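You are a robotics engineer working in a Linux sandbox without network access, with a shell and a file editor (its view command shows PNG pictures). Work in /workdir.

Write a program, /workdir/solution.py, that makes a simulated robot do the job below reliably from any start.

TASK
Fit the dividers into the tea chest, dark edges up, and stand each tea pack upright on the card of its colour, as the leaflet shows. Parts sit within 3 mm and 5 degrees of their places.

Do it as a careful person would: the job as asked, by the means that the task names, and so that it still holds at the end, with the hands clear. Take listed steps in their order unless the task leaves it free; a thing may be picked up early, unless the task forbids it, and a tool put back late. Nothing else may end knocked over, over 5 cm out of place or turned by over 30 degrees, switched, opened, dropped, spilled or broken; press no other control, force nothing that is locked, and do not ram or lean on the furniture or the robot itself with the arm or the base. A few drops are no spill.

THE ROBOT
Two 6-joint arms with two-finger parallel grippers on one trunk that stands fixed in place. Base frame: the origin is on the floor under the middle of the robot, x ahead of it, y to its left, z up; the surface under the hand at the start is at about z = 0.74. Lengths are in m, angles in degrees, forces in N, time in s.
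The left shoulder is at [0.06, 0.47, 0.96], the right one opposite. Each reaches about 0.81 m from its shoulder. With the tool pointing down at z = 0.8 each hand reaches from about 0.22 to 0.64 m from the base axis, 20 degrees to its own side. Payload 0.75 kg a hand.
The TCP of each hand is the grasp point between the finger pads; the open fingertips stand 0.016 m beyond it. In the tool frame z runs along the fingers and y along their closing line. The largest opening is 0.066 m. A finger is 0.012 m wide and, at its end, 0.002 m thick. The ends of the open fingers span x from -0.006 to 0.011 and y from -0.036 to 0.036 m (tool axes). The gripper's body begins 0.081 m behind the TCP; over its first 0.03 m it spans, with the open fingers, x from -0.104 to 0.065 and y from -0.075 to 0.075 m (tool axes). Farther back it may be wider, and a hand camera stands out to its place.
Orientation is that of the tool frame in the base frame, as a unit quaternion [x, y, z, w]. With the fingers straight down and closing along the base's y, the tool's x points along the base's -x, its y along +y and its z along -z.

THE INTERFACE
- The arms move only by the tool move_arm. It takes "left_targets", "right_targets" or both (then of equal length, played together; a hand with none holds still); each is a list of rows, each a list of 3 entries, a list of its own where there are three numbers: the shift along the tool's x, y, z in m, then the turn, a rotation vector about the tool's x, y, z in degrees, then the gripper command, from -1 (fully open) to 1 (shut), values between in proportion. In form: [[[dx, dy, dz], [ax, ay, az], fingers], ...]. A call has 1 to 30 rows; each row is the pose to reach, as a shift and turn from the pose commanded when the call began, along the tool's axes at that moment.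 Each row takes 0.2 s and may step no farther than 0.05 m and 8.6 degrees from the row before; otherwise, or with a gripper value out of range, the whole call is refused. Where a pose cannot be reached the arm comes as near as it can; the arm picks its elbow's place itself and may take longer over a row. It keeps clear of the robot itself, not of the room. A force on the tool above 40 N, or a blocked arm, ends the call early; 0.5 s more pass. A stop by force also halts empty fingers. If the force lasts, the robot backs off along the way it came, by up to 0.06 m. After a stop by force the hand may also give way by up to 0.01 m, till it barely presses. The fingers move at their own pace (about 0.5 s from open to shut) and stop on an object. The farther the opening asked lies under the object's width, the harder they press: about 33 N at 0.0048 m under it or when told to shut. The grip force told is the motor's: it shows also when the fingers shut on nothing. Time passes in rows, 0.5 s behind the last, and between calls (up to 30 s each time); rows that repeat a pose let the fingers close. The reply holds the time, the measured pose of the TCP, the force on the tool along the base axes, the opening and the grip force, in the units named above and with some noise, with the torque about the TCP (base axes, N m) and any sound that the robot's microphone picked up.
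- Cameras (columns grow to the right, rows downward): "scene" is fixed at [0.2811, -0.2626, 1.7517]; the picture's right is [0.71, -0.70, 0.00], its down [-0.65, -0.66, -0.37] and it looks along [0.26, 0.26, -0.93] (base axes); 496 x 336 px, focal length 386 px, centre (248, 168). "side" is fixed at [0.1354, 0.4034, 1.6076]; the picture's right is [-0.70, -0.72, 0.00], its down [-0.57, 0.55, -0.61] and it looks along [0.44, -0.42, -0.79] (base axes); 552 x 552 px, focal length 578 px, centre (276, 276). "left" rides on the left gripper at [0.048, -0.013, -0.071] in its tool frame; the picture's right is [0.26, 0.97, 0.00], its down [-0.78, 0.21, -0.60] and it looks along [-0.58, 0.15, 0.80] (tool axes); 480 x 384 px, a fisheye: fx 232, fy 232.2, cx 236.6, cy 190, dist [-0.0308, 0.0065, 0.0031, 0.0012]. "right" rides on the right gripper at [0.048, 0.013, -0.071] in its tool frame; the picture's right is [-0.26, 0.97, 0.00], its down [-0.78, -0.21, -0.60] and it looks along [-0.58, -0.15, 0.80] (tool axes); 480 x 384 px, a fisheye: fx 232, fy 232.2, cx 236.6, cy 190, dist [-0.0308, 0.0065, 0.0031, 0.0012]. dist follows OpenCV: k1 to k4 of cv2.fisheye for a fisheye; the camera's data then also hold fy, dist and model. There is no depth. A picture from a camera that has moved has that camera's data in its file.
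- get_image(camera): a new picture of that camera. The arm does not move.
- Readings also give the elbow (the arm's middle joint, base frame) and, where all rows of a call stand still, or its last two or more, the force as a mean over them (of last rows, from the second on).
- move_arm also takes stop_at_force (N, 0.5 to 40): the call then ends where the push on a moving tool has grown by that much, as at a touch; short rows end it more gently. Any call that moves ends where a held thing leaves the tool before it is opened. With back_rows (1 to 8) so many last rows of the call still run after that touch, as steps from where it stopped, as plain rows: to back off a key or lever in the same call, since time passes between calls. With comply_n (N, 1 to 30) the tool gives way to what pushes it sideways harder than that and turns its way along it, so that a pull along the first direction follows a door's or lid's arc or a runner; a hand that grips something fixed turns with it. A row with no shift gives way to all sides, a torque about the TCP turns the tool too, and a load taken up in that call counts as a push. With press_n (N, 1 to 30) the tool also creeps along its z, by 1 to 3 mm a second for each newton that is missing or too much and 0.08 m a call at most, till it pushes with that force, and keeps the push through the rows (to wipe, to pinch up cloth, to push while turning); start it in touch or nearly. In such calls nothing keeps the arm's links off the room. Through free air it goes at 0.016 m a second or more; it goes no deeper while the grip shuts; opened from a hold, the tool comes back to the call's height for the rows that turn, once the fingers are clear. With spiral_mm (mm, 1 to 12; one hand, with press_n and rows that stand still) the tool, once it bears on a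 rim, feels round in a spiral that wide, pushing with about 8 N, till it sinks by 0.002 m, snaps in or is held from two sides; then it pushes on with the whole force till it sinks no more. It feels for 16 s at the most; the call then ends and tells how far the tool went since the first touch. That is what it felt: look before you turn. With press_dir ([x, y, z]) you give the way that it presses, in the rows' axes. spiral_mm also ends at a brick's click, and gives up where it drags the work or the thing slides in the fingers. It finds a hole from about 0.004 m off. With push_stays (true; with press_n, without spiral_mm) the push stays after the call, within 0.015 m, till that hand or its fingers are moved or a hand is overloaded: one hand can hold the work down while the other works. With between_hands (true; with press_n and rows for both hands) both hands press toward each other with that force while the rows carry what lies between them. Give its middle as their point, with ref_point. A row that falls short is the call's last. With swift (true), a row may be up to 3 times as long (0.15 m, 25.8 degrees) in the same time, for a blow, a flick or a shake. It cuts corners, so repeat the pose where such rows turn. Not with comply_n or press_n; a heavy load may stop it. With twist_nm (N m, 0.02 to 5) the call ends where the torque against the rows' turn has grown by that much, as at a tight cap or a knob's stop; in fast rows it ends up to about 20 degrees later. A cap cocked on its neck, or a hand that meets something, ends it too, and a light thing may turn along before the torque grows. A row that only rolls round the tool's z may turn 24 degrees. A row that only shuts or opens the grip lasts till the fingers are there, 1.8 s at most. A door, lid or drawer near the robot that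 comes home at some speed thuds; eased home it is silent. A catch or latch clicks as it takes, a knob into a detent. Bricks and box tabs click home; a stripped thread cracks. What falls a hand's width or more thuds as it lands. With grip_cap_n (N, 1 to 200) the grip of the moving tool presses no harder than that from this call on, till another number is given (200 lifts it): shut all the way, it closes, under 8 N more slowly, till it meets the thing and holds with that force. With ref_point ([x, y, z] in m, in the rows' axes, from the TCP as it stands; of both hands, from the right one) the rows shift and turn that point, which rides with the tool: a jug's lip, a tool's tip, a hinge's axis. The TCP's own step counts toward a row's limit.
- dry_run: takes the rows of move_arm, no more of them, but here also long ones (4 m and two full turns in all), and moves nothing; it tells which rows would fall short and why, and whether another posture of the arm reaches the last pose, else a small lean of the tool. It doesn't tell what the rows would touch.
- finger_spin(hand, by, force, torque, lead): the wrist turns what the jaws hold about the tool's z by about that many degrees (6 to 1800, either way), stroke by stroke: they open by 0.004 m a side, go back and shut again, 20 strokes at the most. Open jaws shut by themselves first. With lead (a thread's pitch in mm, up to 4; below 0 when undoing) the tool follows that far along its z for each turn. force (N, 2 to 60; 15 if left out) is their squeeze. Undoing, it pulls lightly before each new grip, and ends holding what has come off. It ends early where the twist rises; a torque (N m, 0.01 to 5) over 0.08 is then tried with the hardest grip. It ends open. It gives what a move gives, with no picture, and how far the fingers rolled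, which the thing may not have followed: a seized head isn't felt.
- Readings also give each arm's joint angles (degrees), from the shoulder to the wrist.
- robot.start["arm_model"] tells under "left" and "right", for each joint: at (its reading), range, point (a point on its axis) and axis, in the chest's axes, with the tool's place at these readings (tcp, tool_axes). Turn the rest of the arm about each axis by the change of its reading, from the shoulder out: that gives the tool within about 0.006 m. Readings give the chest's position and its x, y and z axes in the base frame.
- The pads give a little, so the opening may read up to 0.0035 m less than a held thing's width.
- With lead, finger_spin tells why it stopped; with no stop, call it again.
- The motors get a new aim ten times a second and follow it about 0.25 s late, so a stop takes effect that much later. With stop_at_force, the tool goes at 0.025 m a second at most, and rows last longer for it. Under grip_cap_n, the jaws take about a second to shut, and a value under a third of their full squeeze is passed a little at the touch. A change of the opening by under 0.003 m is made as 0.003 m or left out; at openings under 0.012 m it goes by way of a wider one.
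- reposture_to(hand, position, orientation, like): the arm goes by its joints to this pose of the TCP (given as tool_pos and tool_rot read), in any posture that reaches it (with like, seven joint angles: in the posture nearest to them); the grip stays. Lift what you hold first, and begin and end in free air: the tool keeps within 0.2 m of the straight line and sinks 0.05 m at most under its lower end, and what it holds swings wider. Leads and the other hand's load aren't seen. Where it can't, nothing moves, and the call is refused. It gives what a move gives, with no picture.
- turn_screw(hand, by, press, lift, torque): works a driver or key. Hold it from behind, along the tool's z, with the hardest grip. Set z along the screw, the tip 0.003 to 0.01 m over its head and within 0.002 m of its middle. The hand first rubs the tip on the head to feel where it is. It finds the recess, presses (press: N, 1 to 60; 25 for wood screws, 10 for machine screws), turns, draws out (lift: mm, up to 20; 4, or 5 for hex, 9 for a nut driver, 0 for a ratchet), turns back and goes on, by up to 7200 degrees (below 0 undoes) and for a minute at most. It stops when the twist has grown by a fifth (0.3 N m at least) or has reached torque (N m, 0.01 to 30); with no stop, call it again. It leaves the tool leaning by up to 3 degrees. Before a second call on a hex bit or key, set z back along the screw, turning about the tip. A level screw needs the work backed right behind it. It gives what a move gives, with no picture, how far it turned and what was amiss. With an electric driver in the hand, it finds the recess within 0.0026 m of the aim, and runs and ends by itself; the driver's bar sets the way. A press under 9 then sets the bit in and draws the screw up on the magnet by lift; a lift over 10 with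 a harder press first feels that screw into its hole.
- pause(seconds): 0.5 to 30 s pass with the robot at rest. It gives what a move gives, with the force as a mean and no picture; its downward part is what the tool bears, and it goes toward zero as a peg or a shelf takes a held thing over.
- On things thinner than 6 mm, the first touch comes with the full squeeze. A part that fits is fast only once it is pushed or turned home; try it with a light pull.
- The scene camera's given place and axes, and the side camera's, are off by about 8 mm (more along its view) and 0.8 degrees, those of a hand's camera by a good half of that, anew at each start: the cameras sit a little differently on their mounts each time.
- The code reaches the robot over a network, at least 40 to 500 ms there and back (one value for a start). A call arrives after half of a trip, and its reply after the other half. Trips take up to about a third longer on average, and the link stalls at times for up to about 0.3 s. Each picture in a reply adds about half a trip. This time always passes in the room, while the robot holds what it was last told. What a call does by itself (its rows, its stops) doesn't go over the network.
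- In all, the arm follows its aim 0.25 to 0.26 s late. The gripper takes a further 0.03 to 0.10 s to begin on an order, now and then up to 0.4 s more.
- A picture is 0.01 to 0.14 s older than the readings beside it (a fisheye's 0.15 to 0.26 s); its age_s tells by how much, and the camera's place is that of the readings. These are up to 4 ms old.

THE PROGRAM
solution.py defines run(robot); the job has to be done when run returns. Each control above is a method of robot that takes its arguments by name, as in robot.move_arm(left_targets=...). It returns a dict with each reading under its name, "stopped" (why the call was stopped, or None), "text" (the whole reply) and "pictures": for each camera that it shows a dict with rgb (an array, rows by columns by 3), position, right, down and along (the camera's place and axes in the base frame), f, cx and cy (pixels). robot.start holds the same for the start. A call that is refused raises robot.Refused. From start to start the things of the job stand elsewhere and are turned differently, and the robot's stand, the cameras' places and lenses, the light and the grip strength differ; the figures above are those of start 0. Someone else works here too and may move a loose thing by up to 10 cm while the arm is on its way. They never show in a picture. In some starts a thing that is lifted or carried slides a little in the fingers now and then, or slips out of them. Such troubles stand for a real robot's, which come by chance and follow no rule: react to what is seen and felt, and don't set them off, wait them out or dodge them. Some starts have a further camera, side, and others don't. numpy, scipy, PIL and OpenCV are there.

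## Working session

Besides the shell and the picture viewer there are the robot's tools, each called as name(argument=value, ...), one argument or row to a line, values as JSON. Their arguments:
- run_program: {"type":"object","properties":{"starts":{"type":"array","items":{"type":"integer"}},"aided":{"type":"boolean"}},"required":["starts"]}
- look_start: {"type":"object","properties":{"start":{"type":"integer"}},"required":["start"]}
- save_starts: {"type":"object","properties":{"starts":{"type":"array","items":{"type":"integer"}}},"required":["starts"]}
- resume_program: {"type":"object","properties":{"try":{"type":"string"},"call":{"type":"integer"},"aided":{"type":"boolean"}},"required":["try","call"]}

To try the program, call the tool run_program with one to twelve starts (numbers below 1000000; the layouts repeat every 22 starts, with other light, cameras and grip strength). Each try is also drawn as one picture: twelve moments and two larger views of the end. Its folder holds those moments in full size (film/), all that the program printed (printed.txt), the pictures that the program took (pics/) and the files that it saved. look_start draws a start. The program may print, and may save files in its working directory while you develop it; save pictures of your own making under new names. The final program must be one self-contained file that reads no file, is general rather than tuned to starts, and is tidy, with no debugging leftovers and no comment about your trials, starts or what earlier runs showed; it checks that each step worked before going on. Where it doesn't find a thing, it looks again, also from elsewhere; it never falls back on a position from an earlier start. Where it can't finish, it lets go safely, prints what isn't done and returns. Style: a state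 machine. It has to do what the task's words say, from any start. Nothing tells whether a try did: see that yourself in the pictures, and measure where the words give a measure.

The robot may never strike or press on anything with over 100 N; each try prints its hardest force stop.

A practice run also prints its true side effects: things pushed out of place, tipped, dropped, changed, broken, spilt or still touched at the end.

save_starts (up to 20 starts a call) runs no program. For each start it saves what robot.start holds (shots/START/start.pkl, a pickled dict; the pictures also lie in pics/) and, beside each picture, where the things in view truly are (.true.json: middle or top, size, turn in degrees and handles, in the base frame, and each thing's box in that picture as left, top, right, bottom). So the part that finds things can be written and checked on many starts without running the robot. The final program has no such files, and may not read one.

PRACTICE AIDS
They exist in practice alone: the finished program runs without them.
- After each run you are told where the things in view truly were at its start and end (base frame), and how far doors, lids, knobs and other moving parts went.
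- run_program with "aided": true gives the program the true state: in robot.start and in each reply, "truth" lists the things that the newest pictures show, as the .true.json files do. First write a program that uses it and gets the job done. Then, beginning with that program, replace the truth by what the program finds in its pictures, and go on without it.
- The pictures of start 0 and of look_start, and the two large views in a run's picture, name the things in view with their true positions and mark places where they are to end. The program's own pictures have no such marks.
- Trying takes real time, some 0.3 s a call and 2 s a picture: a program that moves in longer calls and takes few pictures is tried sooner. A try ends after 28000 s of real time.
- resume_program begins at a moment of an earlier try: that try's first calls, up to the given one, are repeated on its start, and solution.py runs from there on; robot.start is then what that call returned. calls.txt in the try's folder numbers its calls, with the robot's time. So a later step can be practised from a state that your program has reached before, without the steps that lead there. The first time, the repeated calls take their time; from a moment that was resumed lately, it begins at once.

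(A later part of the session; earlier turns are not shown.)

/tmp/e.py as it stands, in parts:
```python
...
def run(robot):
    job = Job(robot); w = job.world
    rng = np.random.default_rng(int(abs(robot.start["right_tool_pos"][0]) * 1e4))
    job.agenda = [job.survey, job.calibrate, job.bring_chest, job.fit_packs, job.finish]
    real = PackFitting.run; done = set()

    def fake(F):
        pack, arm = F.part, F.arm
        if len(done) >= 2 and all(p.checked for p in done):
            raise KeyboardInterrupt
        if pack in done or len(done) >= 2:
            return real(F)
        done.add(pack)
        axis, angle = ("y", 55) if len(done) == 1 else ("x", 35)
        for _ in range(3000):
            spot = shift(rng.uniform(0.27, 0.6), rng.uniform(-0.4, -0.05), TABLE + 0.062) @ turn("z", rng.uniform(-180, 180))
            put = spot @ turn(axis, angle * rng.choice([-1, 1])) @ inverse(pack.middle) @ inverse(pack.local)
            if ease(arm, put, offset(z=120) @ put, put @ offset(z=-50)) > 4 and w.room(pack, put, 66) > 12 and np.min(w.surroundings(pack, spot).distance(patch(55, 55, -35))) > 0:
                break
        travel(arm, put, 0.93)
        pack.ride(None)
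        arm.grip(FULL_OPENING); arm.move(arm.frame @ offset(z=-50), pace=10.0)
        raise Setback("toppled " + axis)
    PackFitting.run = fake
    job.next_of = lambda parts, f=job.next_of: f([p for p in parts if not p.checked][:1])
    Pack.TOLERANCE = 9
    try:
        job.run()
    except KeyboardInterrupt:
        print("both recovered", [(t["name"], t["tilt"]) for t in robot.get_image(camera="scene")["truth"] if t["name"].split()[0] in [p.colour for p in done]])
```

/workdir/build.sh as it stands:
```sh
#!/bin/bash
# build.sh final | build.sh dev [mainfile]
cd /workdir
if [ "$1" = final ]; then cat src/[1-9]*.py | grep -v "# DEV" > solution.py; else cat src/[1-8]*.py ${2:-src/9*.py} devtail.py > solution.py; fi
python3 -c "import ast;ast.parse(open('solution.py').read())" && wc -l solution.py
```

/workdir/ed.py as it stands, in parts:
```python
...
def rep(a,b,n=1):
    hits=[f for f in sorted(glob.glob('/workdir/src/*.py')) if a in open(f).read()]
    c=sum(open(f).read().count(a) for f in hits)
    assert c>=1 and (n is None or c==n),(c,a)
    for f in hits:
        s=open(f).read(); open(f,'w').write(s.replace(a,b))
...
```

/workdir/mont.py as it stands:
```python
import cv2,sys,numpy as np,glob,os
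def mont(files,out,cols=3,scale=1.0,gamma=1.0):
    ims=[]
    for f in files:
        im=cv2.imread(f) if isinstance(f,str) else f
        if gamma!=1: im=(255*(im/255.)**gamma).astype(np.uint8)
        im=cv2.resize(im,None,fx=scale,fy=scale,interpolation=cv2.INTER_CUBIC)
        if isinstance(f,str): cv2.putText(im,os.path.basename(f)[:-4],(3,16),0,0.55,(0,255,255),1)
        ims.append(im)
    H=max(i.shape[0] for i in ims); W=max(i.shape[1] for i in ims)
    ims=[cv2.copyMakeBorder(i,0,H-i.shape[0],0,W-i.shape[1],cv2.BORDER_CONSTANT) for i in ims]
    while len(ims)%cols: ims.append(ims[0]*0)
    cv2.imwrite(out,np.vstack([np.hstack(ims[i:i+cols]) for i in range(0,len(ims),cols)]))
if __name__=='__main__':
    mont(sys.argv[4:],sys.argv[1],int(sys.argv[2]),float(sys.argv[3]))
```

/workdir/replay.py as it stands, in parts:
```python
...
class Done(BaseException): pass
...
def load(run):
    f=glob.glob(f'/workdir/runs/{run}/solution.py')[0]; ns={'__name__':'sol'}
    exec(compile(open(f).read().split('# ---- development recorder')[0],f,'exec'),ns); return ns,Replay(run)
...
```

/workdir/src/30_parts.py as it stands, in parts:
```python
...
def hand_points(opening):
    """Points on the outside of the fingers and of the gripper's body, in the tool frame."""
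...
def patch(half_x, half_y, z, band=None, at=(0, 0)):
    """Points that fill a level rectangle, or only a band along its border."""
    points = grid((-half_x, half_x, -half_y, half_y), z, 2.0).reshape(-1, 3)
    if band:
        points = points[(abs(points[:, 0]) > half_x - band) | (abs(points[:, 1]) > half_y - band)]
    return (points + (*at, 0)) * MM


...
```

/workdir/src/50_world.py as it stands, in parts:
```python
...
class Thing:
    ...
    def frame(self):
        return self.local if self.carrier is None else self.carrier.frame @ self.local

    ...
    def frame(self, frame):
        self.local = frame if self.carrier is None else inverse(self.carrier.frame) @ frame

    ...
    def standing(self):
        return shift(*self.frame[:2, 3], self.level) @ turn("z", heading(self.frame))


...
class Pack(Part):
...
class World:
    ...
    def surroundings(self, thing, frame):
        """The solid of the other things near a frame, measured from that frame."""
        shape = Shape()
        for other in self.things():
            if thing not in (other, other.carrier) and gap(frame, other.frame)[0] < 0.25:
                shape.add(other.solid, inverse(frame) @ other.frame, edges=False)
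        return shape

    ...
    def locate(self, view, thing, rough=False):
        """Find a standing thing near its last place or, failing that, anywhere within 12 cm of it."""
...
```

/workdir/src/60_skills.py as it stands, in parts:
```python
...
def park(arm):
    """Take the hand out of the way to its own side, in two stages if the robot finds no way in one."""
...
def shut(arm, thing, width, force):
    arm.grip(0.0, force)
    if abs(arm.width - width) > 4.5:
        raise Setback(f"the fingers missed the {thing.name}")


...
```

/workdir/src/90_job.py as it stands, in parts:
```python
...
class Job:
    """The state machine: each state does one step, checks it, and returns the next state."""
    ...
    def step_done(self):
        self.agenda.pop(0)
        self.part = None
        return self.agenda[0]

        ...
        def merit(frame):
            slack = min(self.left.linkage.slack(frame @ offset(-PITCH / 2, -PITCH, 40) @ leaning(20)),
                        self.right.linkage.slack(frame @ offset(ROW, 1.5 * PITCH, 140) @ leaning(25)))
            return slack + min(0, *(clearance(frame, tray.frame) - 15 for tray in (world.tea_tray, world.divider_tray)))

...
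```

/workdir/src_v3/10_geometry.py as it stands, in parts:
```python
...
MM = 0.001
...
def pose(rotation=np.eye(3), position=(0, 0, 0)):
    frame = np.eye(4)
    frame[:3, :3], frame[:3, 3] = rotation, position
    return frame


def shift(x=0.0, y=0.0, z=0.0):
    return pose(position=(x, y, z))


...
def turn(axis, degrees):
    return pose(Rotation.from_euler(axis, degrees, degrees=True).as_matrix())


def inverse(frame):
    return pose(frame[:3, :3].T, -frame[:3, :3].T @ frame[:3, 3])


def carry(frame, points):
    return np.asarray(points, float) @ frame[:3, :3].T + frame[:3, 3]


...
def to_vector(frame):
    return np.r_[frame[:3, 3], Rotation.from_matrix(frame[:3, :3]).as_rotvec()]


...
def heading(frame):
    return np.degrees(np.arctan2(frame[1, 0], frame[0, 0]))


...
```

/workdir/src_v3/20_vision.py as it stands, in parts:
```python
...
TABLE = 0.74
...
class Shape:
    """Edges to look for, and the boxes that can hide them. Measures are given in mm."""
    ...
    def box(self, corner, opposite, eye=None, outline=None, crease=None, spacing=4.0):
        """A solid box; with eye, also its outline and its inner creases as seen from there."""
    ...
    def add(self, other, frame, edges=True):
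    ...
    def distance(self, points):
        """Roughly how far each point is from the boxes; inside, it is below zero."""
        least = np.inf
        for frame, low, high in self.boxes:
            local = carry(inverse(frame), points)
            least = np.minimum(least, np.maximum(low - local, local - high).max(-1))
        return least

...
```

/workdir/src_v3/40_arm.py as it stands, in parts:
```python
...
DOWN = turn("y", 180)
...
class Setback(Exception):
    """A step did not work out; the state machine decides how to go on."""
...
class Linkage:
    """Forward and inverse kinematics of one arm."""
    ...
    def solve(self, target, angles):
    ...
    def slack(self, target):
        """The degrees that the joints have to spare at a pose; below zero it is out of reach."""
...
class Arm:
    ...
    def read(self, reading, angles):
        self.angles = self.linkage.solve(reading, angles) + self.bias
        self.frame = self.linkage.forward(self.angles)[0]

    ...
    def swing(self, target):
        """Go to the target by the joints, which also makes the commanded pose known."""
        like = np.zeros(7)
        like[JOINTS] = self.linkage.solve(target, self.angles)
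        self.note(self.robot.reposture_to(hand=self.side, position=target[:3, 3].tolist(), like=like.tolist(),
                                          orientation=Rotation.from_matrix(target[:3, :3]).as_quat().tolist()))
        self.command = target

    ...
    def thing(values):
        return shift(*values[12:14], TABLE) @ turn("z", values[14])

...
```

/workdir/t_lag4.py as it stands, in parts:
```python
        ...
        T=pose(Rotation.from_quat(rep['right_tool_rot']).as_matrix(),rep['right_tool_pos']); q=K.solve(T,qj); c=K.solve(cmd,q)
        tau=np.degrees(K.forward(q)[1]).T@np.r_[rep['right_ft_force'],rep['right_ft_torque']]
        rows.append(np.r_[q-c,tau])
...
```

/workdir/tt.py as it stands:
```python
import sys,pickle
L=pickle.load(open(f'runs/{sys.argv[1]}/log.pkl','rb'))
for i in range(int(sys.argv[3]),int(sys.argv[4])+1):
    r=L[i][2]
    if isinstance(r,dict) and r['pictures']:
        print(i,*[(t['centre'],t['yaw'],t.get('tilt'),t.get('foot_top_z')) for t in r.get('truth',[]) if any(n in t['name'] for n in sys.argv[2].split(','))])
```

run_program(
  starts=[0,1,2,3],
  aided=true,
)

```text
start 0: the program ran to its end; ended at 293 s after 169 calls; force stops 0; side effects: none; picture: runs/029_start0/film.png
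truly, at the start (base frame, m): long divider middle [0.591, 0.281, 0.773], turned -82.0 degrees; short divider middle [0.413, 0.256, 0.773], turned -82.0 degrees; short divider middle [0.472, 0.265, 0.773], turned -82.0 degrees; short divider middle [0.531, 0.273, 0.773], turned -82.0 degrees; black tea pack middle [0.608, -0.383, 0.785], turned -82.0 degrees; blue tea pack middle [0.486, -0.233, 0.785], turned -86.0 degrees; green tea pack middle [0.699, -0.289, 0.785], turned -86.0 degrees; yellow tea pack middle [0.507, -0.396, 0.785], turned -83.0 degrees; red tea pack middle [0.587, -0.22, 0.785], turned -85.0 degrees; orange tea pack middle [0.688, -0.207, 0.785], turned -84.0 degrees; purple tea pack middle [0.497, -0.315, 0.785], turned -81.0 degrees; white tea pack middle [0.618, -0.302, 0.785], turned -94.0 degrees; divider holder middle [0.502, 0.269, 0.753], turned -82.0 degrees; divider tray middle [0.522, 0.271, 0.746], turned -82.0 degrees; tea chest middle [0.516, -0.015, 0.77], turned -83.0 degrees
truly, at the end (base frame, m): long divider middle [0.591, 0.281, 0.773], turned -82.0 degrees; short divider middle [0.413, 0.256, 0.773], turned -82.0 degrees; short divider middle [0.472, 0.265, 0.773], turned -82.0 degrees; short divider middle [0.531, 0.273, 0.773], turned -82.0 degrees; black tea pack middle [0.273, -0.364, 0.772], turned 42.0 degrees; blue tea pack middle [0.486, -0.233, 0.785], turned -86.0 degrees; green tea pack middle [0.699, -0.289, 0.785], turned -86.0 degrees; yellow tea pack middle [0.507, -0.396, 0.785], turned -83.0 degrees; red tea pack middle [0.587, -0.22, 0.785], turned -85.0 degrees; orange tea pack middle [0.688, -0.207, 0.785], turned -84.0 degrees; purple tea pack middle [0.497, -0.315, 0.785], turned -81.0 degrees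; white tea pack middle [0.618, -0.302, 0.785], turned -94.0 degrees; breakfast tray middle [0.364, 0.742, 0.749], turned -83.0 degrees; cocoa drink box middle [0.319, -0.841, 0.757], turned 9.0 degrees; raisin box middle [0.443, -0.825, 0.75], turned 5.0 degrees
fit_part: toppled y
lettering black pack 0.5456522
grip ((50, 180), -1) 25.5
pick_fallen_pack: the right arm stopped: out of reach
lettering black pack 0.5466581
grip ((50, 180), 1) 25.5
pick_fallen_pack: the right arm stopped: out of reach
lettering black pack 0.5614728
grip ((40, 0), -1) 25.0
pick_fallen_pack: the right arm stopped: out of reach
lettering black pack 0.55623025
grip ((40, 0), 1) 25.0
pick_fallen_pack: the right arm stopped: out of reach
Not done: the long divider is not in its place.
Not done: the middle divider is not in its place.
Not done: the right divider is not in its place.
Not done: the left divider is not in its place.
Not done: the black pack is not in its place.
Not done: the blue pack is not in its place.
Not done: the green pack is not in its place.
Not done: the yellow pack is not in its place.
Not done: the red pack is not in its place.
Not done: the orange pack is not in its place.
Not done: the purple pack is not in its place.
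Not done: the white pack is not in its place.
Not done: the chest is not back where it stood.

start 1: the program ran to its end; ended at 457 s after 251 calls; force stops 0; side effects: tc blue is still touched; picture: runs/029_start1/film.png
truly, at the start (base frame, m): long divider middle [0.628, 0.297, 0.773], turned -92.0 degrees; short divider middle [0.448, 0.303, 0.773], turned -92.0 degrees; short divider middle [0.508, 0.301, 0.773], turned -92.0 degrees; short divider middle [0.568, 0.299, 0.773], turned -92.0 degrees; black tea pack middle [0.536, -0.372, 0.785], turned -91.0 degrees; blue tea pack middle [0.439, -0.205, 0.785], turned -95.0 degrees; green tea pack middle [0.64, -0.294, 0.785], turned -95.0 degrees; yellow tea pack middle [0.434, -0.369, 0.785], turned -92.0 degrees; red tea pack middle [0.541, -0.208, 0.785], turned -94.0 degrees; orange tea pack middle [0.643, -0.212, 0.785], turned -93.0 degrees; purple tea pack middle [0.437, -0.287, 0.785], turned -90.0 degrees; white tea pack middle [0.539, -0.29, 0.785], turned -89.0 degrees; tea chest middle [0.503, 0.006, 0.77], turned -92.0 degrees; divider holder middle [0.538, 0.3, 0.753], turned -92.0 degrees; divider tray middle [0.558, 0.299, 0.746], turned -92.0 degrees; tea tray middle [0.539, -0.29, 0.746], turned -92.0 degrees
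truly, at the end (base frame, m): long divider middle [0.628, 0.297, 0.773], turned -92.0 degrees; short divider middle [0.448, 0.303, 0.773], turned -92.0 degrees; short divider middle [0.508, 0.301, 0.773], turned -92.0 degrees; short divider middle [0.568, 0.299, 0.773], turned -92.0 degrees; black tea pack middle [0.359, 0.059, 0.792], turned -85.0 degrees; blue tea pack middle [0.199, -0.617, 0.983], turned 1.0 degrees; green tea pack middle [0.64, -0.294, 0.785], turned -95.0 degrees; yellow tea pack middle [0.434, -0.369, 0.785], turned -92.0 degrees; red tea pack middle [0.541, -0.208, 0.785], turned -94.0 degrees; orange tea pack middle [0.643, -0.212, 0.785], turned -93.0 degrees; purple tea pack middle [0.437, -0.287, 0.785], turned -90.0 degrees; white tea pack middle [0.539, -0.29, 0.785], turned -89.0 degrees; cocoa drink box middle [0.177, -0.779, 0.757], turned 0.0 degrees; raisin box middle [0.302, -0.783, 0.75], turned -4.0 degrees; cheese pack middle [0.417, -0.787, 0.75], turned -1.0 degrees; breakfast tray middle [0.473, 0.777, 0.749], turned -92.0 degrees
fit_part: toppled y
lettering black pack 0.010671779
grip ((20, 0), -1) 11.25702611391629
stand [ 0.54 -0.44  0.74] 59.99999999999999 24.884025738054728
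pick_part: the black pack is not to be seen
fit_part: toppled x
lettering blue pack 0.36683044
grip ((20, 0), 1) 4.720711695849205
stand [ 0.26 -0.28  0.74] 0.0 24.821384222639313
pick_part: the blue pack is not to be seen
seek_part: the blue pack was not found
seek_part: the blue pack was not found
seek_part: the blue pack was not found
seek_part: the blue pack was not found
Not done: the long divider is not in its place.
Not done: the middle divider is not in its place.
Not done: the right divider is not in its place.
Not done: the left divider is not in its place.
Not done: the blue pack is not in its place.
Not done: the green pack is not in its place.
Not done: the yellow pack is not in its place.
Not done: the red pack is not in its place.
Not done: the orange pack is not in its place.
Not done: the purple pack is not in its place.
Not done: the white pack is not in its place.
Not done: the chest is not back where it stood.

start 2: the program ran to its end; ended at 496 s after 242 calls; force stops 0; side effects: none; picture: runs/029_start2/film.png
truly, at the start (base frame, m): long divider middle [0.647, 0.193, 0.773], turned -101.0 degrees; short divider middle [0.47, 0.227, 0.773], turned -101.0 degrees; short divider middle [0.529, 0.216, 0.773], turned -101.0 degrees; short divider middle [0.588, 0.204, 0.773], turned -101.0 degrees; black tea pack middle [0.478, -0.457, 0.785], turned -98.0 degrees; blue tea pack middle [0.404, -0.278, 0.785], turned -102.0 degrees; green tea pack middle [0.592, -0.392, 0.785], turned -102.0 degrees; yellow tea pack middle [0.377, -0.44, 0.785], turned -99.0 degrees; red tea pack middle [0.504, -0.295, 0.785], turned -101.0 degrees; orange tea pack middle [0.605, -0.311, 0.785], turned -100.0 degrees; purple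 tea pack middle [0.39, -0.359, 0.785], turned -97.0 degrees; white tea pack middle [0.503, -0.365, 0.785], turned 45.0 degrees; tea tray middle [0.491, -0.376, 0.746], turned -99.0 degrees; tea chest middle [0.494, -0.077, 0.77], turned -99.0 degrees; divider holder middle [0.558, 0.21, 0.753], turned -101.0 degrees
truly, at the end (base frame, m): long divider middle [0.647, 0.193, 0.773], turned -101.0 degrees; short divider middle [0.47, 0.227, 0.773], turned -101.0 degrees; short divider middle [0.529, 0.216, 0.773], turned -101.0 degrees; short divider middle [0.588, 0.204, 0.773], turned -101.0 degrees; black tea pack middle [0.363, 0.038, 0.783], turned 91.0 degrees; blue tea pack middle [0.404, -0.278, 0.785], turned -102.0 degrees; green tea pack middle [0.592, -0.392, 0.785], turned -102.0 degrees; yellow tea pack middle [0.377, -0.44, 0.785], turned -99.0 degrees; red tea pack middle [0.504, -0.295, 0.785], turned -101.0 degrees; orange tea pack middle [0.605, -0.311, 0.785], turned -100.0 degrees; purple tea pack middle [0.39, -0.359, 0.785], turned -97.0 degrees; white tea pack middle [0.503, -0.365, 0.785], turned 45.0 degrees; raisin box middle [0.193, -0.834, 0.75], turned -11.0 degrees; cocoa drink box middle [0.07, -0.813, 0.757], turned -7.0 degrees; cheese pack middle [0.306, -0.852, 0.75], turned -8.0 degrees; tea tray middle [0.491, -0.376, 0.746], turned -99.0 degrees
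fit_part: toppled y
seek_part: the black pack was not found
seek_part: the black pack was not found
check_part: the black pack is not where it was
lettering black pack 0.5750748
grip ((50, 180), -1) 3.198136954858424
pick_fallen_pack: the fingers do not get round the black pack
lettering black pack 0.58490205
grip ((50, 180), 1) 2.8244806509199387
pick_fallen_pack: the fingers do not get round the black pack
lettering black pack 0.60368294
grip ((30, 0), -1) 4.856289884242019
pick_fallen_pack: the right arm does not reach [0.33 0.03 0.84]
lettering black pack 0.5901937
grip ((30, 0), 1) 4.700161171657661
pick_fallen_pack: the right arm does not reach [0.34 0.03 0.84]
Not done: the long divider is not in its place.
Not done: the middle divider is not in its place.
Not done: the right divider is not in its place.
Not done: the left divider is not in its place.
Not done: the black pack is not in its place.
Not done: the blue pack is not in its place.
Not done: the green pack is not in its place.
Not done: the yellow pack is not in its place.
Not done: the red pack is not in its place.
Not done: the orange pack is not in its place.
Not done: the purple pack is not in its place.
Not done: the white pack is not in its place.
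Not done: the chest is not back where it stood.

start 3: the program ran to its end; ended at 402 s after 228 calls; force stops 0; side effects: tc blue is still touched; picture: runs/029_start3/film.png
truly, at the start (base frame, m): long divider middle [0.55, 0.304, 0.773], turned -76.0 degrees; short divider middle [0.375, 0.26, 0.773], turned -76.0 degrees; short divider middle [0.433, 0.275, 0.773], turned -76.0 degrees; short divider middle [0.492, 0.289, 0.773], turned -76.0 degrees; black tea pack middle [0.645, -0.385, 0.785], turned -76.0 degrees; blue tea pack middle [0.51, -0.248, 0.785], turned -80.0 degrees; green tea pack middle [0.727, -0.282, 0.785], turned -80.0 degrees; yellow tea pack middle [0.546, -0.408, 0.785], turned -77.0 degrees; red tea pack middle [0.609, -0.225, 0.785], turned -79.0 degrees; orange tea pack middle [0.708, -0.202, 0.785], turned -78.0 degrees; purple tea pack middle [0.528, -0.328, 0.785], turned -75.0 degrees; white tea pack middle [0.627, -0.305, 0.785], turned -74.0 degrees; cocoa drink box middle [0.402, -0.869, 0.757], turned 15.0 degrees; raisin box middle [0.524, -0.841, 0.75], turned 11.0 degrees; divider holder middle [0.463, 0.282, 0.753], turned -76.0 degrees; divider tray middle [0.482, 0.287, 0.746], turned -76.0 degrees
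truly, at the end (base frame, m): long divider middle [0.55, 0.304, 0.773], turned -76.0 degrees; short divider middle [0.375, 0.26, 0.773], turned -76.0 degrees; short divider middle [0.433, 0.275, 0.773], turned -76.0 degrees; short divider middle [0.492, 0.289, 0.773], turned -76.0 degrees; black tea pack middle [0.376, 0.049, 0.792], turned -89.0 degrees; blue tea pack middle [0.227, -0.621, 0.972], turned -179.0 degrees; green tea pack middle [0.727, -0.282, 0.785], turned -80.0 degrees; yellow tea pack middle [0.546, -0.408, 0.785], turned -77.0 degrees; red tea pack middle [0.609, -0.225, 0.785], turned -79.0 degrees; orange tea pack middle [0.709, -0.202, 0.785], turned -78.0 degrees; purple tea pack middle [0.529, -0.331, 0.785], turned -70.0 degrees; white tea pack middle [0.627, -0.305, 0.785], turned -74.0 degrees; breakfast tray middle [0.293, 0.711, 0.749], turned -77.0 degrees; cocoa drink box middle [0.402, -0.869, 0.757], turned 15.0 degrees
fit_part: toppled y
seek_part: the black pack was not found
lettering black pack 0.6028565
grip ((40, 0), -1) 25.0
stand [ 0.26 -0.28  0.74] 180.0 25.01646537146396
fit_part: toppled x
lettering blue pack 0.0093666725
grip ((40, 180), 1) 20.5557931854945
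stand [ 0.26 -0.28  0.74] 59.99999999999999 25.13212255819374
stand_pack_up: the right arm stopped: out of reach
stand [ 0.26 -0.28  0.74] 59.99999999999999 26.96986147355011
stand_pack_up: the right arm stopped: out of reach
stand [ 0.26 -0.28  0.74] 59.99999999999999 26.98643389089073
stand_pack_up: the right arm stopped: out of reach
stand [ 0.26 -0.28  0.74] 59.99999999999999 26.985070891642412
stand_pack_up: the right arm stopped: out of reach
Not done: the long divider is not in its place.
Not done: the middle divider is not in its place.
Not done: the right divider is not in its place.
Not done: the left divider is not in its place.
Not done: the blue pack is not in its place.
Not done: the green pack is not in its place.
Not done: the yellow pack is not in its place.
Not done: the red pack is not in its place.
Not done: the orange pack is not in its place.
Not done: the purple pack is not in its place.
Not done: the white pack is not in its place.
Not done: the chest is not back where it stood.
```

```bash
cd /workdir && cat replay.py | head -30; for r in 0 1 3; do echo 029_start$r; done | OMP_NUM_THREADS=1 OPENBLAS_NUM_THREADS=1 xargs -P2 -n1 python3 trace.py >/dev/null; cat > oor.py <<'E'
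import sys,pickle
for run in sys.argv[1:]:
    L=pickle.load(open(f'runs/{run}/log.pkl','rb')); prev=None
    for i,(n,k,r) in enumerate(L):
        if isinstance(r,dict) and 'out of reach' in r['text']: print(run,i,[len(v) for v in k.values()],prev['right_joint angles'],'->',r['right_joint angles'],r['right_tool_pos'],[l[:260] for l in r['text'].split('\n') if 'out of reach' in l])
        if isinstance(r,dict) and 'right_joint angles' in r: prev=r
E
python3 oor.py 029_start0 029_start3 | awk 'NR%2==1'
```

```text
"""Re-run a try's own program on its recorded replies, with hooks."""
import lib, glob, re
from lib import np
class Done(BaseException): pass
class Replay:
    class Refused(Exception): pass
    def __init__(s,run):
        s.log=lib.loadlog(run); s.start=s.log[0][2]; s.i=0; s.truth={}; s.time=0
    def __getattr__(s,name):
        def call(**kw):
            s.i+=1
            if s.i>=len(s.log): raise Done('end')
            n,k,rep=s.log[s.i]
            if n!=name: raise Done(f'diverged at {s.i}')
            if isinstance(rep,str): raise s.Refused(rep)
            s.time=rep.get('time',s.time)
            return rep
        return call
def load(run):
    f=glob.glob(f'/workdir/runs/{run}/solution.py')[0]; ns={'__name__':'sol'}
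    exec(compile(open(f).read().split('# ---- development recorder')[0],f,'exec'),ns); return ns,Replay(run)
def play(ns,rob):
    try: ns['run'](rob)
    except Done as e: print('replay:',e)
029_start0 113 [5] [66.3, 15.0, 0.0, 141.4, -48.7, 63.9, 155.3] -> [66.5, 20.9, 0.0, 140.9, -51.1, 60.7, 160.2] [0.2576, -0.356, 0.8074] ["right hand out of reach, approached as far as the arm can: row 4 (row 4: the arm would meet the robot's body; short by 0.008 m and 0.0 degrees)"]
029_start0 147 [5] [61.8, 8.8, 0.0, 142.7, -43.3, 57.1, -34.6] -> [61.7, 8.9, 0.0, 142.7, -43.5, 56.9, -34.6] [0.253, -0.3543, 0.8296] ["right hand out of reach, approached as far as the arm can: row 1 (row 1: the arm would meet the robot's body; short by 0.009 m and 0.0 degrees)"]
029_start3 197 [5] [76.8, 12.1, 0.0, 135.1, -49.8, 66.8, -37.2] -> [76.8, 13.0, 0.0, 135.1, -50.0, 66.3, -36.3] [0.248, -0.2814, 0.8535] ["right hand out of reach, approached as far as the arm can: row 1 (row 1: the arm would meet the robot's body; short by 0.004 m and 0.0 degrees)"]
029_start3 209 [5] [76.8, 12.0, 0.0, 135.6, -50.1, 65.9, -37.2] -> [76.7, 12.8, 0.0, 135.6, -50.3, 65.4, -36.4] [0.2481, -0.2816, 0.8519] ["right hand out of reach, approached as far as the arm can: row 1 (row 1: the arm would meet the robot's body; short by 0.005 m and 0.0 degrees)"]
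```

```bash
cd /workdir && python3 - <<'E'
from lib import *
for run,idx in (('029_start0',(113,147)),('029_start3',(197,)),('025_start35',None),('025_start36',None),('027_start46',None)):
    L=pickle.load(open(f'runs/{run}/log.pkl','rb')); K=Linkage(L[0][2],'right'); R=[]
    for i in idx or range(len(L)):
        r=L[i][2]
        if isinstance(r,dict) and 'right_tool_pos' in r:
            F=pose(Rotation.from_quat(r['right_tool_rot']).as_matrix(),r['right_tool_pos']); P=carry(F,hand_points(60)); R.append((P[:,0].min(),i,carry(F,K.wrist),P[P[:,0].argmin()],F[:3,0]))
    for r in sorted(R,key=lambda r:r[0])[:2]+([] if idx else sorted(R,key=lambda r:r[2][0])[:1]): print(run,r[1],*[(1e3*v).round() for v in r[2:]])
print(K.wrist)
E
grep -n "STATE" runs/029_start1/trace.txt | awk '{printf "%s:%s ",$2,$4}'; echo
```

```text
029_start0 147 [ 177. -251.  983.] [  67. -238.  920.] [ 505. -581.  638.]
029_start0 113 [ 162. -235.  934.] [  77. -250.  886.] [-412.  484. -772.]
029_start3 197 [ 125. -193.  984.] [  25. -223.  910.] [ 571. -322.  756.]
025_start35 329 [ 168.   -9. 1083.] [ 111.   63. 1044.] [-813.  -53. -581.]
025_start35 331 [ 173.   -3. 1041.] [ 116.   68. 1001.] [-812.  -65. -580.]
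025_start35 329 [ 168.   -9. 1083.] [ 111.   63. 1044.] [-813.  -53. -581.]
025_start36 414 [144. -37. 991.] [ 79.  34. 970.] [-928.  -50. -370.]
025_start36 413 [ 144.  -37. 1015.] [ 79.  34. 994.] [-928.  -48. -370.]
025_start36 413 [ 144.  -37. 1015.] [ 79.  34. 994.] [-928.  -48. -370.]
027_start46 458 [141. -23. 993.] [ 73.  46. 971.] [-926.  -90. -367.]
027_start46 456 [ 142.  -24. 1013.] [ 73.  45. 990.] [-925.  -88. -369.]
027_start46 458 [141. -23. 993.] [ 73.  46. 971.] [-926.  -90. -367.]
[-0.  -0.  -0.2]
0:survey 3:calibrate 35:calibrate 69:bring_chest 84:fit_packs 84:pick_part 94:fit_part 97:back_off 100:seek_part 106:fit_packs 106:pick_fallen_pack 118:stand_pack_up 124:pick_part 130:back_off 133:seek_part 139:fit_packs 139:pick_part 149:fit_part 164:check_part 166:fit_packs 166:pick_part 177:fit_part 180:back_off 183:seek_part 189:fit_packs 189:pick_fallen_pack 200:stand_pack_up 209:pick_part 211:back_off 214:seek_part 220:back_off 223:seek_part 229:back_off 232:seek_part 238:back_off 241:seek_part 247:give_up 249:finish 251:report 
```

```bash
cd /workdir && cat > tail_dry.py <<'E'


def run(robot):
    job = Job(robot); arm = job.right; park(job.left)
    arm.swing(shift(0.36, -0.25, 0.95) @ DOWN)
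    rng = np.random.default_rng(0); R = []
    while len(R) < 700:
        T = shift(rng.uniform(0.2, 0.38), rng.uniform(-0.5, 0), rng.uniform(0.78, 0.93)) @ turn("z", rng.uniform(-180, 180)) @ turn("y", rng.uniform(0, 70)) @ turn("z", rng.choice([0, 180])) @ DOWN
        if arm.linkage.slack(T) < 3: continue
        s = to_vector(inverse(arm.command) @ T)
        r = robot.r.dry_run(right_targets=[[s[:3].tolist(), np.degrees(s[3:]).tolist(), -1]])
        R.append((T, arm.linkage.solve(T, arm.linkage.zero), r["text"]))
    _pickle.dump(R, open("dry.pkl", "wb"))
E
cat src/90_job.py tail_dry.py > /tmp/e.py; ./build.sh dev /tmp/e.py;  ./tr.sh 029_start1 118 130 "move|FEEL|grip|fit" | head -24;  ./tr.sh 029_start1 193 210 "move|FEEL|grip|fit" | head -30; python3 tt.py 029_start1 black 118 136
```

```text
1808 solution.py
 118 move r [349. -179. 920.] err [0.1 0.2 -0.1] [0.1 -0. -0.1] w=34.2 F=[1.4, -0.8, -1.3] at [-88.5 -257.8 143.6] [-17.32 87.82 15.5]
 119 fit black pack q=0.73 n=64 d= [0.2 0.8 -0.5] [0.7 0.44 0.68]
 120 move r [527. -461. 858.] err [0.8 0.8 -0.5] [-0.3 -0. 0.4] w=34.2 F=[-1.9, 0.7, 0.0] at [141.1 -509.1 41.7] [-0.16 0.13 55.95]
 121 move r [527. -461. 823.] err [-0.5 0.2 -1.1] [-0.5 -0. 0.4] w=34.2 F=[-0.7, 0.3, 0.8] at [139.6 -509.8 6.] [-0.37 0.25 55.96]
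 122 FEEL r [527. -461. 808.] err [0.6 -0.4 3.7] [0.1 -0.4 0.3] w=34.2 F=[-2.8, 0.3, 4.9] at [141.2 -509.8 -3.9] [0.03 -0.41 55.77]
 123 grip (46.2,) w=46.2
 124 move r [528. -462. 872.] err [-1.1 -0.2 -0.3] [-0.5 0.1 -0.1] w=46.2 F=[1.1, -0.1, -1.6]
 125 move r [542. -438. 901.] err [-1.8 0.6 -4.1] [0.2 0.3 0.2] w=54.3 F=[0.6, -0.7, -1.1]
 126 fit black pack q=0.35 n=142 d= [2.1 -2.7 -0.2] [0.7 -0.2 -0.16]
 126 fit black pack q=0.66 n=123 d= [-12.6 -11.6 1.] [0.07 -0.17 -4.9]
 126 fit black pack q=0.64 n=122 d= [0.3 -2.1 1.9] [-0.21 -0.08 0.94]
 127 move r [546. -455. 898.] err [-2.2 1.3 -0.4] [-0.1 0.4 0.3] w=54.3 F=[-2.2, 0.0, -0.8]
 128 fit black pack q=0.53 n=134 d= [-0. -0.2 1.9] [-0.08 -0.2 0.66]
 128 fit black pack q=0.55 n=136 d= [0.5 -0.4 1.3] [-0.1 -0.15 0.71]
 128 fit black pack q=0.55 n=136 d= [0. -2.6 1.4] [-0.17 -0.28 0.84]
 129 move r [546. -455. 855.] err [-0.7 1.2 0.3] [0. 0. 0.1] w=54.3 F=[0.3, 1.1, 0.3]
 130 fit black pack q=0.48 n=153 d= [0.6 1.7 2.9] [0.2 0.53 -1.61]
 130 fit black pack q=0.47 n=153 d= [1.1 1.7 2.6] [0.3 0.38 -1.78]
 130 fit black pack q=0.44 n=153 d= [-0.1 -0.3 0.5] [0.47 -0.6 -1.2]
 193 fit blue pack q=0.92 n=114 d= [-1.5 0.5 0.6] [0.24 0.22 -1.05]
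 194 move r [551. -116. 806.] err [0. -2.4 -0.8] [-0.2 0.1 -0.4] w=66.1 F=[-3.1, -2.0, 0.9]
 195 move r [551. -116. 806.] err [-0.3 1. -0.9] [-0.2 -0. 0.1] w=66.1 F=[-3.5, -1.9, 1.2]
 196 fit blue pack q=0.91 n=140 d= [0.9 -0.2 0.6] [-0.16 -0.13 0.81]
 198 FEEL r [525. -117. 765.] err [-0.5 0.4 -0.9] [-0. 0.2 0.1] w=66.1 F=[3.1, 1.4, -1.8]
 199 grip (0.0, 10) w=63.8
 200 move r [525. -117. 920.] err [0.6 -1.5 -2.5] [-0.6 -0.1 -0.2] w=63.8 F=[-0.3, 0.6, -1.5] at [199.2 -98.1 158.5] [83.47 -38.3 -37.65]
 201 fit blue pack q=0.81 n=78 d= [1.4 0.7 -0.2] [-0.2 -1.46 -0.12]
 202 move r [260. -272. 859.] err [0.8 0.9 -0.4] [0.7 -0. -0.3] w=63.8 F=[-1.5, -1.9, 1.0] at [-126.8 -277.8 44.6] [0.6 0.05 -5.08]
 203 move r [260. -272. 824.] err [0.4 1.3 -0.8] [0.8 0.1 -0.1] w=63.8 F=[0.2, -2.0, 0.8] at [-127.3 -277.3 9.3] [0.7 0.13 -4.85]
 204 move r [260. -272. 824.] err [-0.3 0.9 -1.6] [0.6 -0. 0.1] w=63.8 F=[0.0, -0.2, 0.0] at [-127.9 -277.8 8.5] [0.52 0.05 -4.69]
 205 move r [260. -272. 824.] err [0.2 0.3 -2.] [0.3 -0. 0.2] w=63.8 F=[0.0, -1.2, 0.3] at [-127.4 -278.8 8.1] [0.18 0.05 -4.57]
 206 move r [260. -272. 824.] err [0.3 0.9 -0.2] [0.7 -0.2 0.] w=63.8 F=[-0.5, 0.9, -2.0] at [-127.1 -277.8 9.9] [0.58 -0.11 -4.77]
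 207 FEEL r [260. -272. 809.] err [0.5 0.7 -0.4] [0.4 -0.4 -0.] w=63.8 F=[-0.7, -1.5, 0.5] at [-126.8 -278.5 -5.3] [0.23 -0.3 -4.79]
 208 grip (75.8,) w=63.8
 209 move r [261. -271. 868.] err [0.8 1.9 0.9] [0.4 -0.3 -0.1] w=63.8 F=[0.4, 2.8, -1.4]
 210 move r [263. -279. 897.] err [-0.3 0.6 1.8] [0.1 -0.3 -0.2] w=63.8 F=[0.8, 2.4, -1.4]
119 ([0.328, -0.186, 0.897], -65.0, 90, [0.864, 0.929])
126 ([0.546, -0.446, 0.789], -28.0, 15, [0.74, 0.838])
128 ([0.546, -0.446, 0.789], -28.0, 15, [0.74, 0.838])
130 ([0.546, -0.446, 0.789], -28.0, 15, [0.74, 0.838])
135 ([0.546, -0.446, 0.789], -28.0, 15, [0.74, 0.838])
```

run_program(
  starts=[0],
  aided=true,
)

```text
start 0: the program ran to its end; ended at 85 s after 702 calls; force stops 0; side effects: none; picture: runs/030_start0/film.png
truly, at the start (base frame, m): long divider middle [0.591, 0.281, 0.773], turned -82.0 degrees; short divider middle [0.413, 0.256, 0.773], turned -82.0 degrees; short divider middle [0.472, 0.265, 0.773], turned -82.0 degrees; short divider middle [0.531, 0.273, 0.773], turned -82.0 degrees; black tea pack middle [0.608, -0.383, 0.785], turned -82.0 degrees; blue tea pack middle [0.486, -0.233, 0.785], turned -86.0 degrees; green tea pack middle [0.699, -0.289, 0.785], turned -86.0 degrees; yellow tea pack middle [0.507, -0.396, 0.785], turned -83.0 degrees; red tea pack middle [0.587, -0.22, 0.785], turned -85.0 degrees; orange tea pack middle [0.688, -0.207, 0.785], turned -84.0 degrees; purple tea pack middle [0.497, -0.315, 0.785], turned -81.0 degrees; white tea pack middle [0.618, -0.302, 0.785], turned -94.0 degrees; divider holder middle [0.502, 0.269, 0.753], turned -82.0 degrees; divider tray middle [0.522, 0.271, 0.746], turned -82.0 degrees; tea chest middle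 [0.516, -0.015, 0.77], turned -83.0 degrees
truly, at the end (base frame, m): long divider middle [0.591, 0.281, 0.773], turned -82.0 degrees; short divider middle [0.413, 0.256, 0.773], turned -82.0 degrees; short divider middle [0.472, 0.265, 0.773], turned -82.0 degrees; short divider middle [0.531, 0.273, 0.773], turned -82.0 degrees; black tea pack middle [0.608, -0.383, 0.785], turned -82.0 degrees; blue tea pack middle [0.486, -0.233, 0.785], turned -86.0 degrees; green tea pack middle [0.699, -0.289, 0.785], turned -86.0 degrees; yellow tea pack middle [0.507, -0.396, 0.785], turned -83.0 degrees; red tea pack middle [0.587, -0.22, 0.785], turned -85.0 degrees; orange tea pack middle [0.688, -0.207, 0.785], turned -84.0 degrees; purple tea pack middle [0.497, -0.315, 0.785], turned -81.0 degrees; white tea pack middle [0.618, -0.302, 0.785], turned -94.0 degrees; tea tray middle [0.598, -0.302, 0.746], turned -83.0 degrees; breakfast tray middle [0.364, 0.742, 0.749], turned -83.0 degrees; tea chest middle [0.516, -0.015, 0.77], turned -83.0 degrees
```

```bash
cd /workdir && python3 - <<'E'
from lib import *
import re
L=pickle.load(open('runs/029_start1/log.pkl','rb'))
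for i in (199,207,208,209,212): print(i,L[i][1].get('right_targets',[0])[-1][2],[l for l in L[i][2]['text'].split('\n') if not l.startswith(('left','truth','chest','right_tool','right_ft','right_j','right_e','right j','time'))])
R=pickle.load(open('runs/030_start0/dry.pkl','rb')); K=Linkage(L[0][2],'right')
print(Counter(re.sub(r'[-\d.]+','#',r[2])[:130] for r in R).most_common(6))
bad=np.array(["body" in r[2] for r in R]); W=np.array([carry(r[0],K.wrist) for r in R])
im=np.full((600,900,3),255,np.uint8)
for r,w,b in zip(R,W,bad):
    c=(0,0,255) if b else (0,160,0)
    cv2.circle(im,(int(w[0]*1000),int(-w[1]*1000)+50),2,c,-1)
    g=carry(r[0],(0,0,-.12)); cv2.circle(im,(450+int(g[0]*1000),int(-g[1]*1000)+50),2,c,-1)
cv2.imwrite('v/m.png',im)
E
```

```text
199 1.0 ['right_mean force: [2.29, 2.31, -0.23]', 'right_width: 0.0638', 'right_grip_force: 7.8']
207 1.0 ['right_width: 0.0638', 'right_grip_force: 8.3']
208 -1.0 ['right_mean force: [-0.61, -1.77, 0.81]', 'right_width: 0.0638', 'right_grip_force: 8.3']
209 -1.0 ['right_width: 0.0638', 'right_grip_force: 8.3']
212 -0.6363636363636365 ['right_width: 0.0638', 'right_grip_force: 8.1']
[('every row is in reach', 651), ("right hand would fall short: row # (row #: the arm would meet the robot's body; short by # m and # degrees; no clear posture reach", 47), ('right hand would fall short: row # (row #: joint # at its end (# is at the shoulder); short by # m and # degrees; another posture ', 2)]
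```

View /workdir/v/m.png

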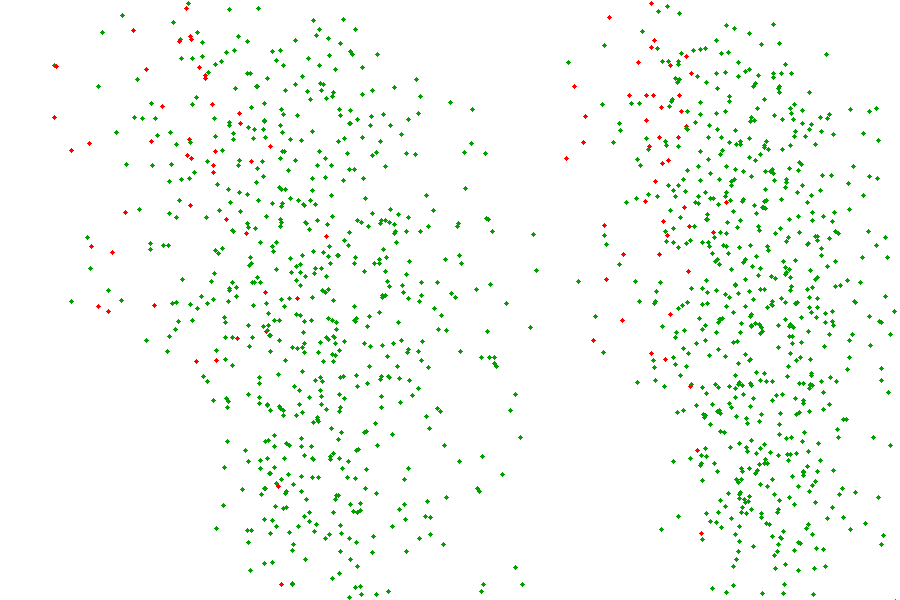

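```bash
cd /workdir && python3 - <<'E'
from lib import *
R=pickle.load(open('runs/030_start0/dry.pkl','rb'))
bad=np.array(["body" in r[2] for r in R]); H=hand_points(66)
for name,pts in (('hand',H),('short',H[H[:,2]>-.13]),('axis',np.array([(0,0,z) for z in np.linspace(-.2,0,11)])),('axis2',np.array([(0,0,z) for z in np.linspace(-.2,-.06,11)]))):
    P=np.array([carry(r[0],pts) for r in R]); best=[]
    for x0 in np.arange(0,.26,.01):
        for z0 in np.arange(.6,1.0,.01):
            d=np.hypot(np.maximum(P[...,0]-x0,0),np.maximum(P[...,2]-z0,0)).min(1)
            for t in np.arange(.005,.2,.005): best.append((((d<t)!=bad).sum(),((d>=t)&bad).sum(),round(x0,2),round(z0,2),round(t,3)))
    print(name,np.array(sorted(best)[:3]).tolist())
import replay
for run in ('029_start1','029_start0','029_start3','027_start46','027_start51','027_start53'):
    ns,rob=replay.load(run); J=[]
    def stop(j): J.append(j); raise replay.Done('')
    ns['Job'].bring_chest=ns['Job'].bring_tray=stop
    try: ns['run'](rob)
    except replay.Done: pass
    T=[t for l in rob.log if isinstance(l[2],dict) for t in l[2].get('truth') or [] if t['name']=='tea tray'][0]; F=J[0].world.tea_tray.frame
    print(run,F[:2,3].round(3)*1e3,round(heading(F)),T['centre'],T['yaw'],T['size'])
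E
```

```text
hand [[14.0, 6.0, 0.17, 0.81, 0.01], [16.0, 6.0, 0.17, 0.82, 0.005], [16.0, 8.0, 0.16, 0.8, 0.02]]
short [[13.0, 6.0, 0.17, 0.81, 0.01], [14.0, 2.0, 0.17, 0.83, 0.005], [14.0, 6.0, 0.17, 0.82, 0.005]]
axis [[22.0, 13.0, 0.07, 0.77, 0.16], [22.0, 16.0, 0.06, 0.78, 0.16], [23.0, 13.0, 0.06, 0.77, 0.17]]
axis2 [[17.0, 12.0, 0.2, 0.86, 0.03], [18.0, 7.0, 0.17, 0.82, 0.08], [18.0, 9.0, 0.18, 0.82, 0.07]]
029_start1 [ 537. -296.] -3 [0.539, -0.29, 0.746] -92.0 [0.27, 0.335, 0.012]
029_start0 [ 605. -298.] 8 [0.598, -0.302, 0.746] -83.0 [0.27, 0.335, 0.012]
029_start3 [ 627. -306.] 13 [0.627, -0.305, 0.746] -77.0 [0.27, 0.335, 0.012]
027_start46 [ 484. -383.] -10 [0.491, -0.376, 0.746] -99.0 [0.27, 0.335, 0.012]
027_start51 [ 529. -268.] -10 [0.522, -0.273, 0.746] -100.0 [0.27, 0.335, 0.012]
027_start53 [ 538. -282.] -3 [0.54, -0.282, 0.746] -93.0 [0.27, 0.335, 0.012]
```

```bash
cd /workdir && cat > solution.py <<'E'
def run(robot):
    def g(mm, **k):
        r = robot.move_arm(right_targets=[[[0, 0, 0], [0, 0, 0], max(-1, 1 - 2 * mm / 66)]] * 3, **k)
        print(mm, k, r["right_width"], r["right_grip_force"], end=" | ")
        return r["right_width"]
    for mm, cap in (62.9, 200), (62.0, 200), (0, 14), (0, 18), (0, 22), (0, 26), (0, 200):
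        g(mm, grip_cap_n=cap)
        g(66)
        print()
E
```

```text
(no output)
```

resume_program(
  try="029_start1",
  call=198,
  aided=true,
)

```text
start 1: the program ran to its end; ended at 340 s after 14 calls; force stops 0; side effects: none; picture: runs/031_start1/film.png
truly, at the start (base frame, m): long divider middle [0.628, 0.297, 0.773], turned -92.0 degrees; short divider middle [0.448, 0.303, 0.773], turned -92.0 degrees; short divider middle [0.508, 0.301, 0.773], turned -92.0 degrees; short divider middle [0.568, 0.299, 0.773], turned -92.0 degrees; black tea pack middle [0.536, -0.372, 0.785], turned -91.0 degrees; blue tea pack middle [0.439, -0.205, 0.785], turned -95.0 degrees; green tea pack middle [0.64, -0.294, 0.785], turned -95.0 degrees; yellow tea pack middle [0.434, -0.369, 0.785], turned -92.0 degrees; red tea pack middle [0.541, -0.208, 0.785], turned -94.0 degrees; orange tea pack middle [0.643, -0.212, 0.785], turned -93.0 degrees; purple tea pack middle [0.437, -0.287, 0.785], turned -90.0 degrees; white tea pack middle [0.539, -0.29, 0.785], turned -89.0 degrees; tea chest middle [0.503, 0.006, 0.77], turned -92.0 degrees; divider holder middle [0.538, 0.3, 0.753], turned -92.0 degrees; divider tray middle [0.558, 0.299, 0.746], turned -92.0 degrees; tea tray middle [0.539, -0.29, 0.746], turned -92.0 degrees
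truly, at the end (base frame, m): long divider middle [0.628, 0.297, 0.773], turned -92.0 degrees; short divider middle [0.448, 0.303, 0.773], turned -92.0 degrees; short divider middle [0.508, 0.301, 0.773], turned -92.0 degrees; short divider middle [0.568, 0.299, 0.773], turned -92.0 degrees; black tea pack middle [0.359, 0.059, 0.792], turned -85.0 degrees; blue tea pack middle [0.542, -0.096, 0.757], turned 135.0 degrees; green tea pack middle [0.64, -0.294, 0.785], turned -95.0 degrees; yellow tea pack middle [0.434, -0.369, 0.785], turned -92.0 degrees; red tea pack middle [0.541, -0.208, 0.785], turned -94.0 degrees; orange tea pack middle [0.643, -0.212, 0.785], turned -93.0 degrees; purple tea pack middle [0.437, -0.287, 0.785], turned -90.0 degrees; white tea pack middle [0.539, -0.29, 0.785], turned -89.0 degrees; tea tray middle [0.539, -0.29, 0.746], turned -92.0 degrees; tea chest middle [0.326, -0.016, 0.77], turned -85.0 degrees; tea chest leaflet middle [0.826, -0.036, 0.873], turned -90.0 degrees; breakfast tray middle [0.473, 0.777, 0.749], turned -92.0 degrees
62.9 {'grip_cap_n': 200} 0.0641 6.6 | 66 {} 0.0641 6.5 | 
62.0 {'grip_cap_n': 200} 0.0638 8.5 | 66 {} 0.0661 0.1 | 
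0 {'grip_cap_n': 14} 0.0633 13.3 | 66 {} 0.0661 0.0 | 
0 {'grip_cap_n': 18} 0.063 16.1 | 66 {} 0.0661 0.0 | 
0 {'grip_cap_n': 22} 0.063 18.7 | 66 {} 0.0661 0.0 | 
0 {'grip_cap_n': 26} 0.0624 24.8 | 66 {} 0.0661 0.1 | 
0 {'grip_cap_n': 200} 0.0619 28.0 | 66 {} 0.0661 0.0 |
```

```bash
cd /workdir && python3 - <<'E'
from ed import rep,between
rep('''        points = hand_points(opening)
        return min(np.min(self.surroundings(thing, tool).distance(points)), carry(tool, points)[:, 2].min() - TABLE) / MM
''','''        return self.surroundings(thing, tool).add(self.fixtures, inverse(tool)).distance(hand_points(opening)).min() / MM
''')
rep('''        self.random = np.random.default_rng(0)

    def things''','''        self.fixtures = fixtures_shape()
        self.random = np.random.default_rng(0)

    def things''')
rep('''def chest_shape(eye=None):''','''def fixtures_shape():
    """The bench and the robot's own body, in the base frame."""
    shape = Shape()
    shape.box((0, -1000, 0), (1000, 1000, TABLE / MM))
    shape.box((-180, -1000, 0), (180, 1000, 835))
    return shape


def chest_shape(eye=None):''')
rep("np.min(world.surroundings(pack, spot).distance(patch(50, 50, 5))) > 0","np.min(world.surroundings(pack, spot).distance(patch(50, 50, 8))) > 4 * MM")
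rep("STANDING_ROOM = (0.24,","STANDING_ROOM = (0.26,")
rep('''                    world.locate(view, thing)
        return self.step_done()''','''                    world.locate(view, thing)
                thing.frame = thing.standing()
        return self.step_done()''')
rep('''        world.divider_tray.frame, holder.frame = world.divider_tray.standing(), holder.standing()
''','')
rep('''    grip = sorted(product(pack.TIPPED, (-1, 1)), key=merit, reverse=True)[attempt]
''','''    grips = [grip for grip in product(pack.TIPPED, (-1, 1) if tight else (1,)) if merit(grip) > 0]
    if not grips:
        raise Setback(f"the {pack.name} cannot be taken where it lies")
    grip = sorted(grips, key=merit, reverse=True)[attempt % len(grips)]
''')
rep("shut(arm, pack, width, pack.FORCE)\n","shut(arm, pack, width, 2 * pack.FORCE)  # from a lighter grip, opening would be too small a change\n")
E
python3 - <<'E'
s=open('/workdir/tail_topple.py').read()
s=s.replace("range(3000)","range(20000)").replace("patch(55, 55, -35)","patch(48, 48, -35)").replace("put, 66) > 12","put, 66) > 8").replace("    Pack.TOLERANCE = 9","    Pack.TOLERANCE = 9; job.report = lambda: print('GAVE UP')").replace("job.survey, job.calibrate,","job.survey,").replace("rng.uniform(0.27, 0.6)","rng.uniform(0.3, 0.6)")
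open('/workdir/tail_topple.py','w').write(s)
E
cat src/90_job.py tail_topple.py > /tmp/e.py; ./build.sh dev /tmp/e.py
```

```text
1838 solution.py
```

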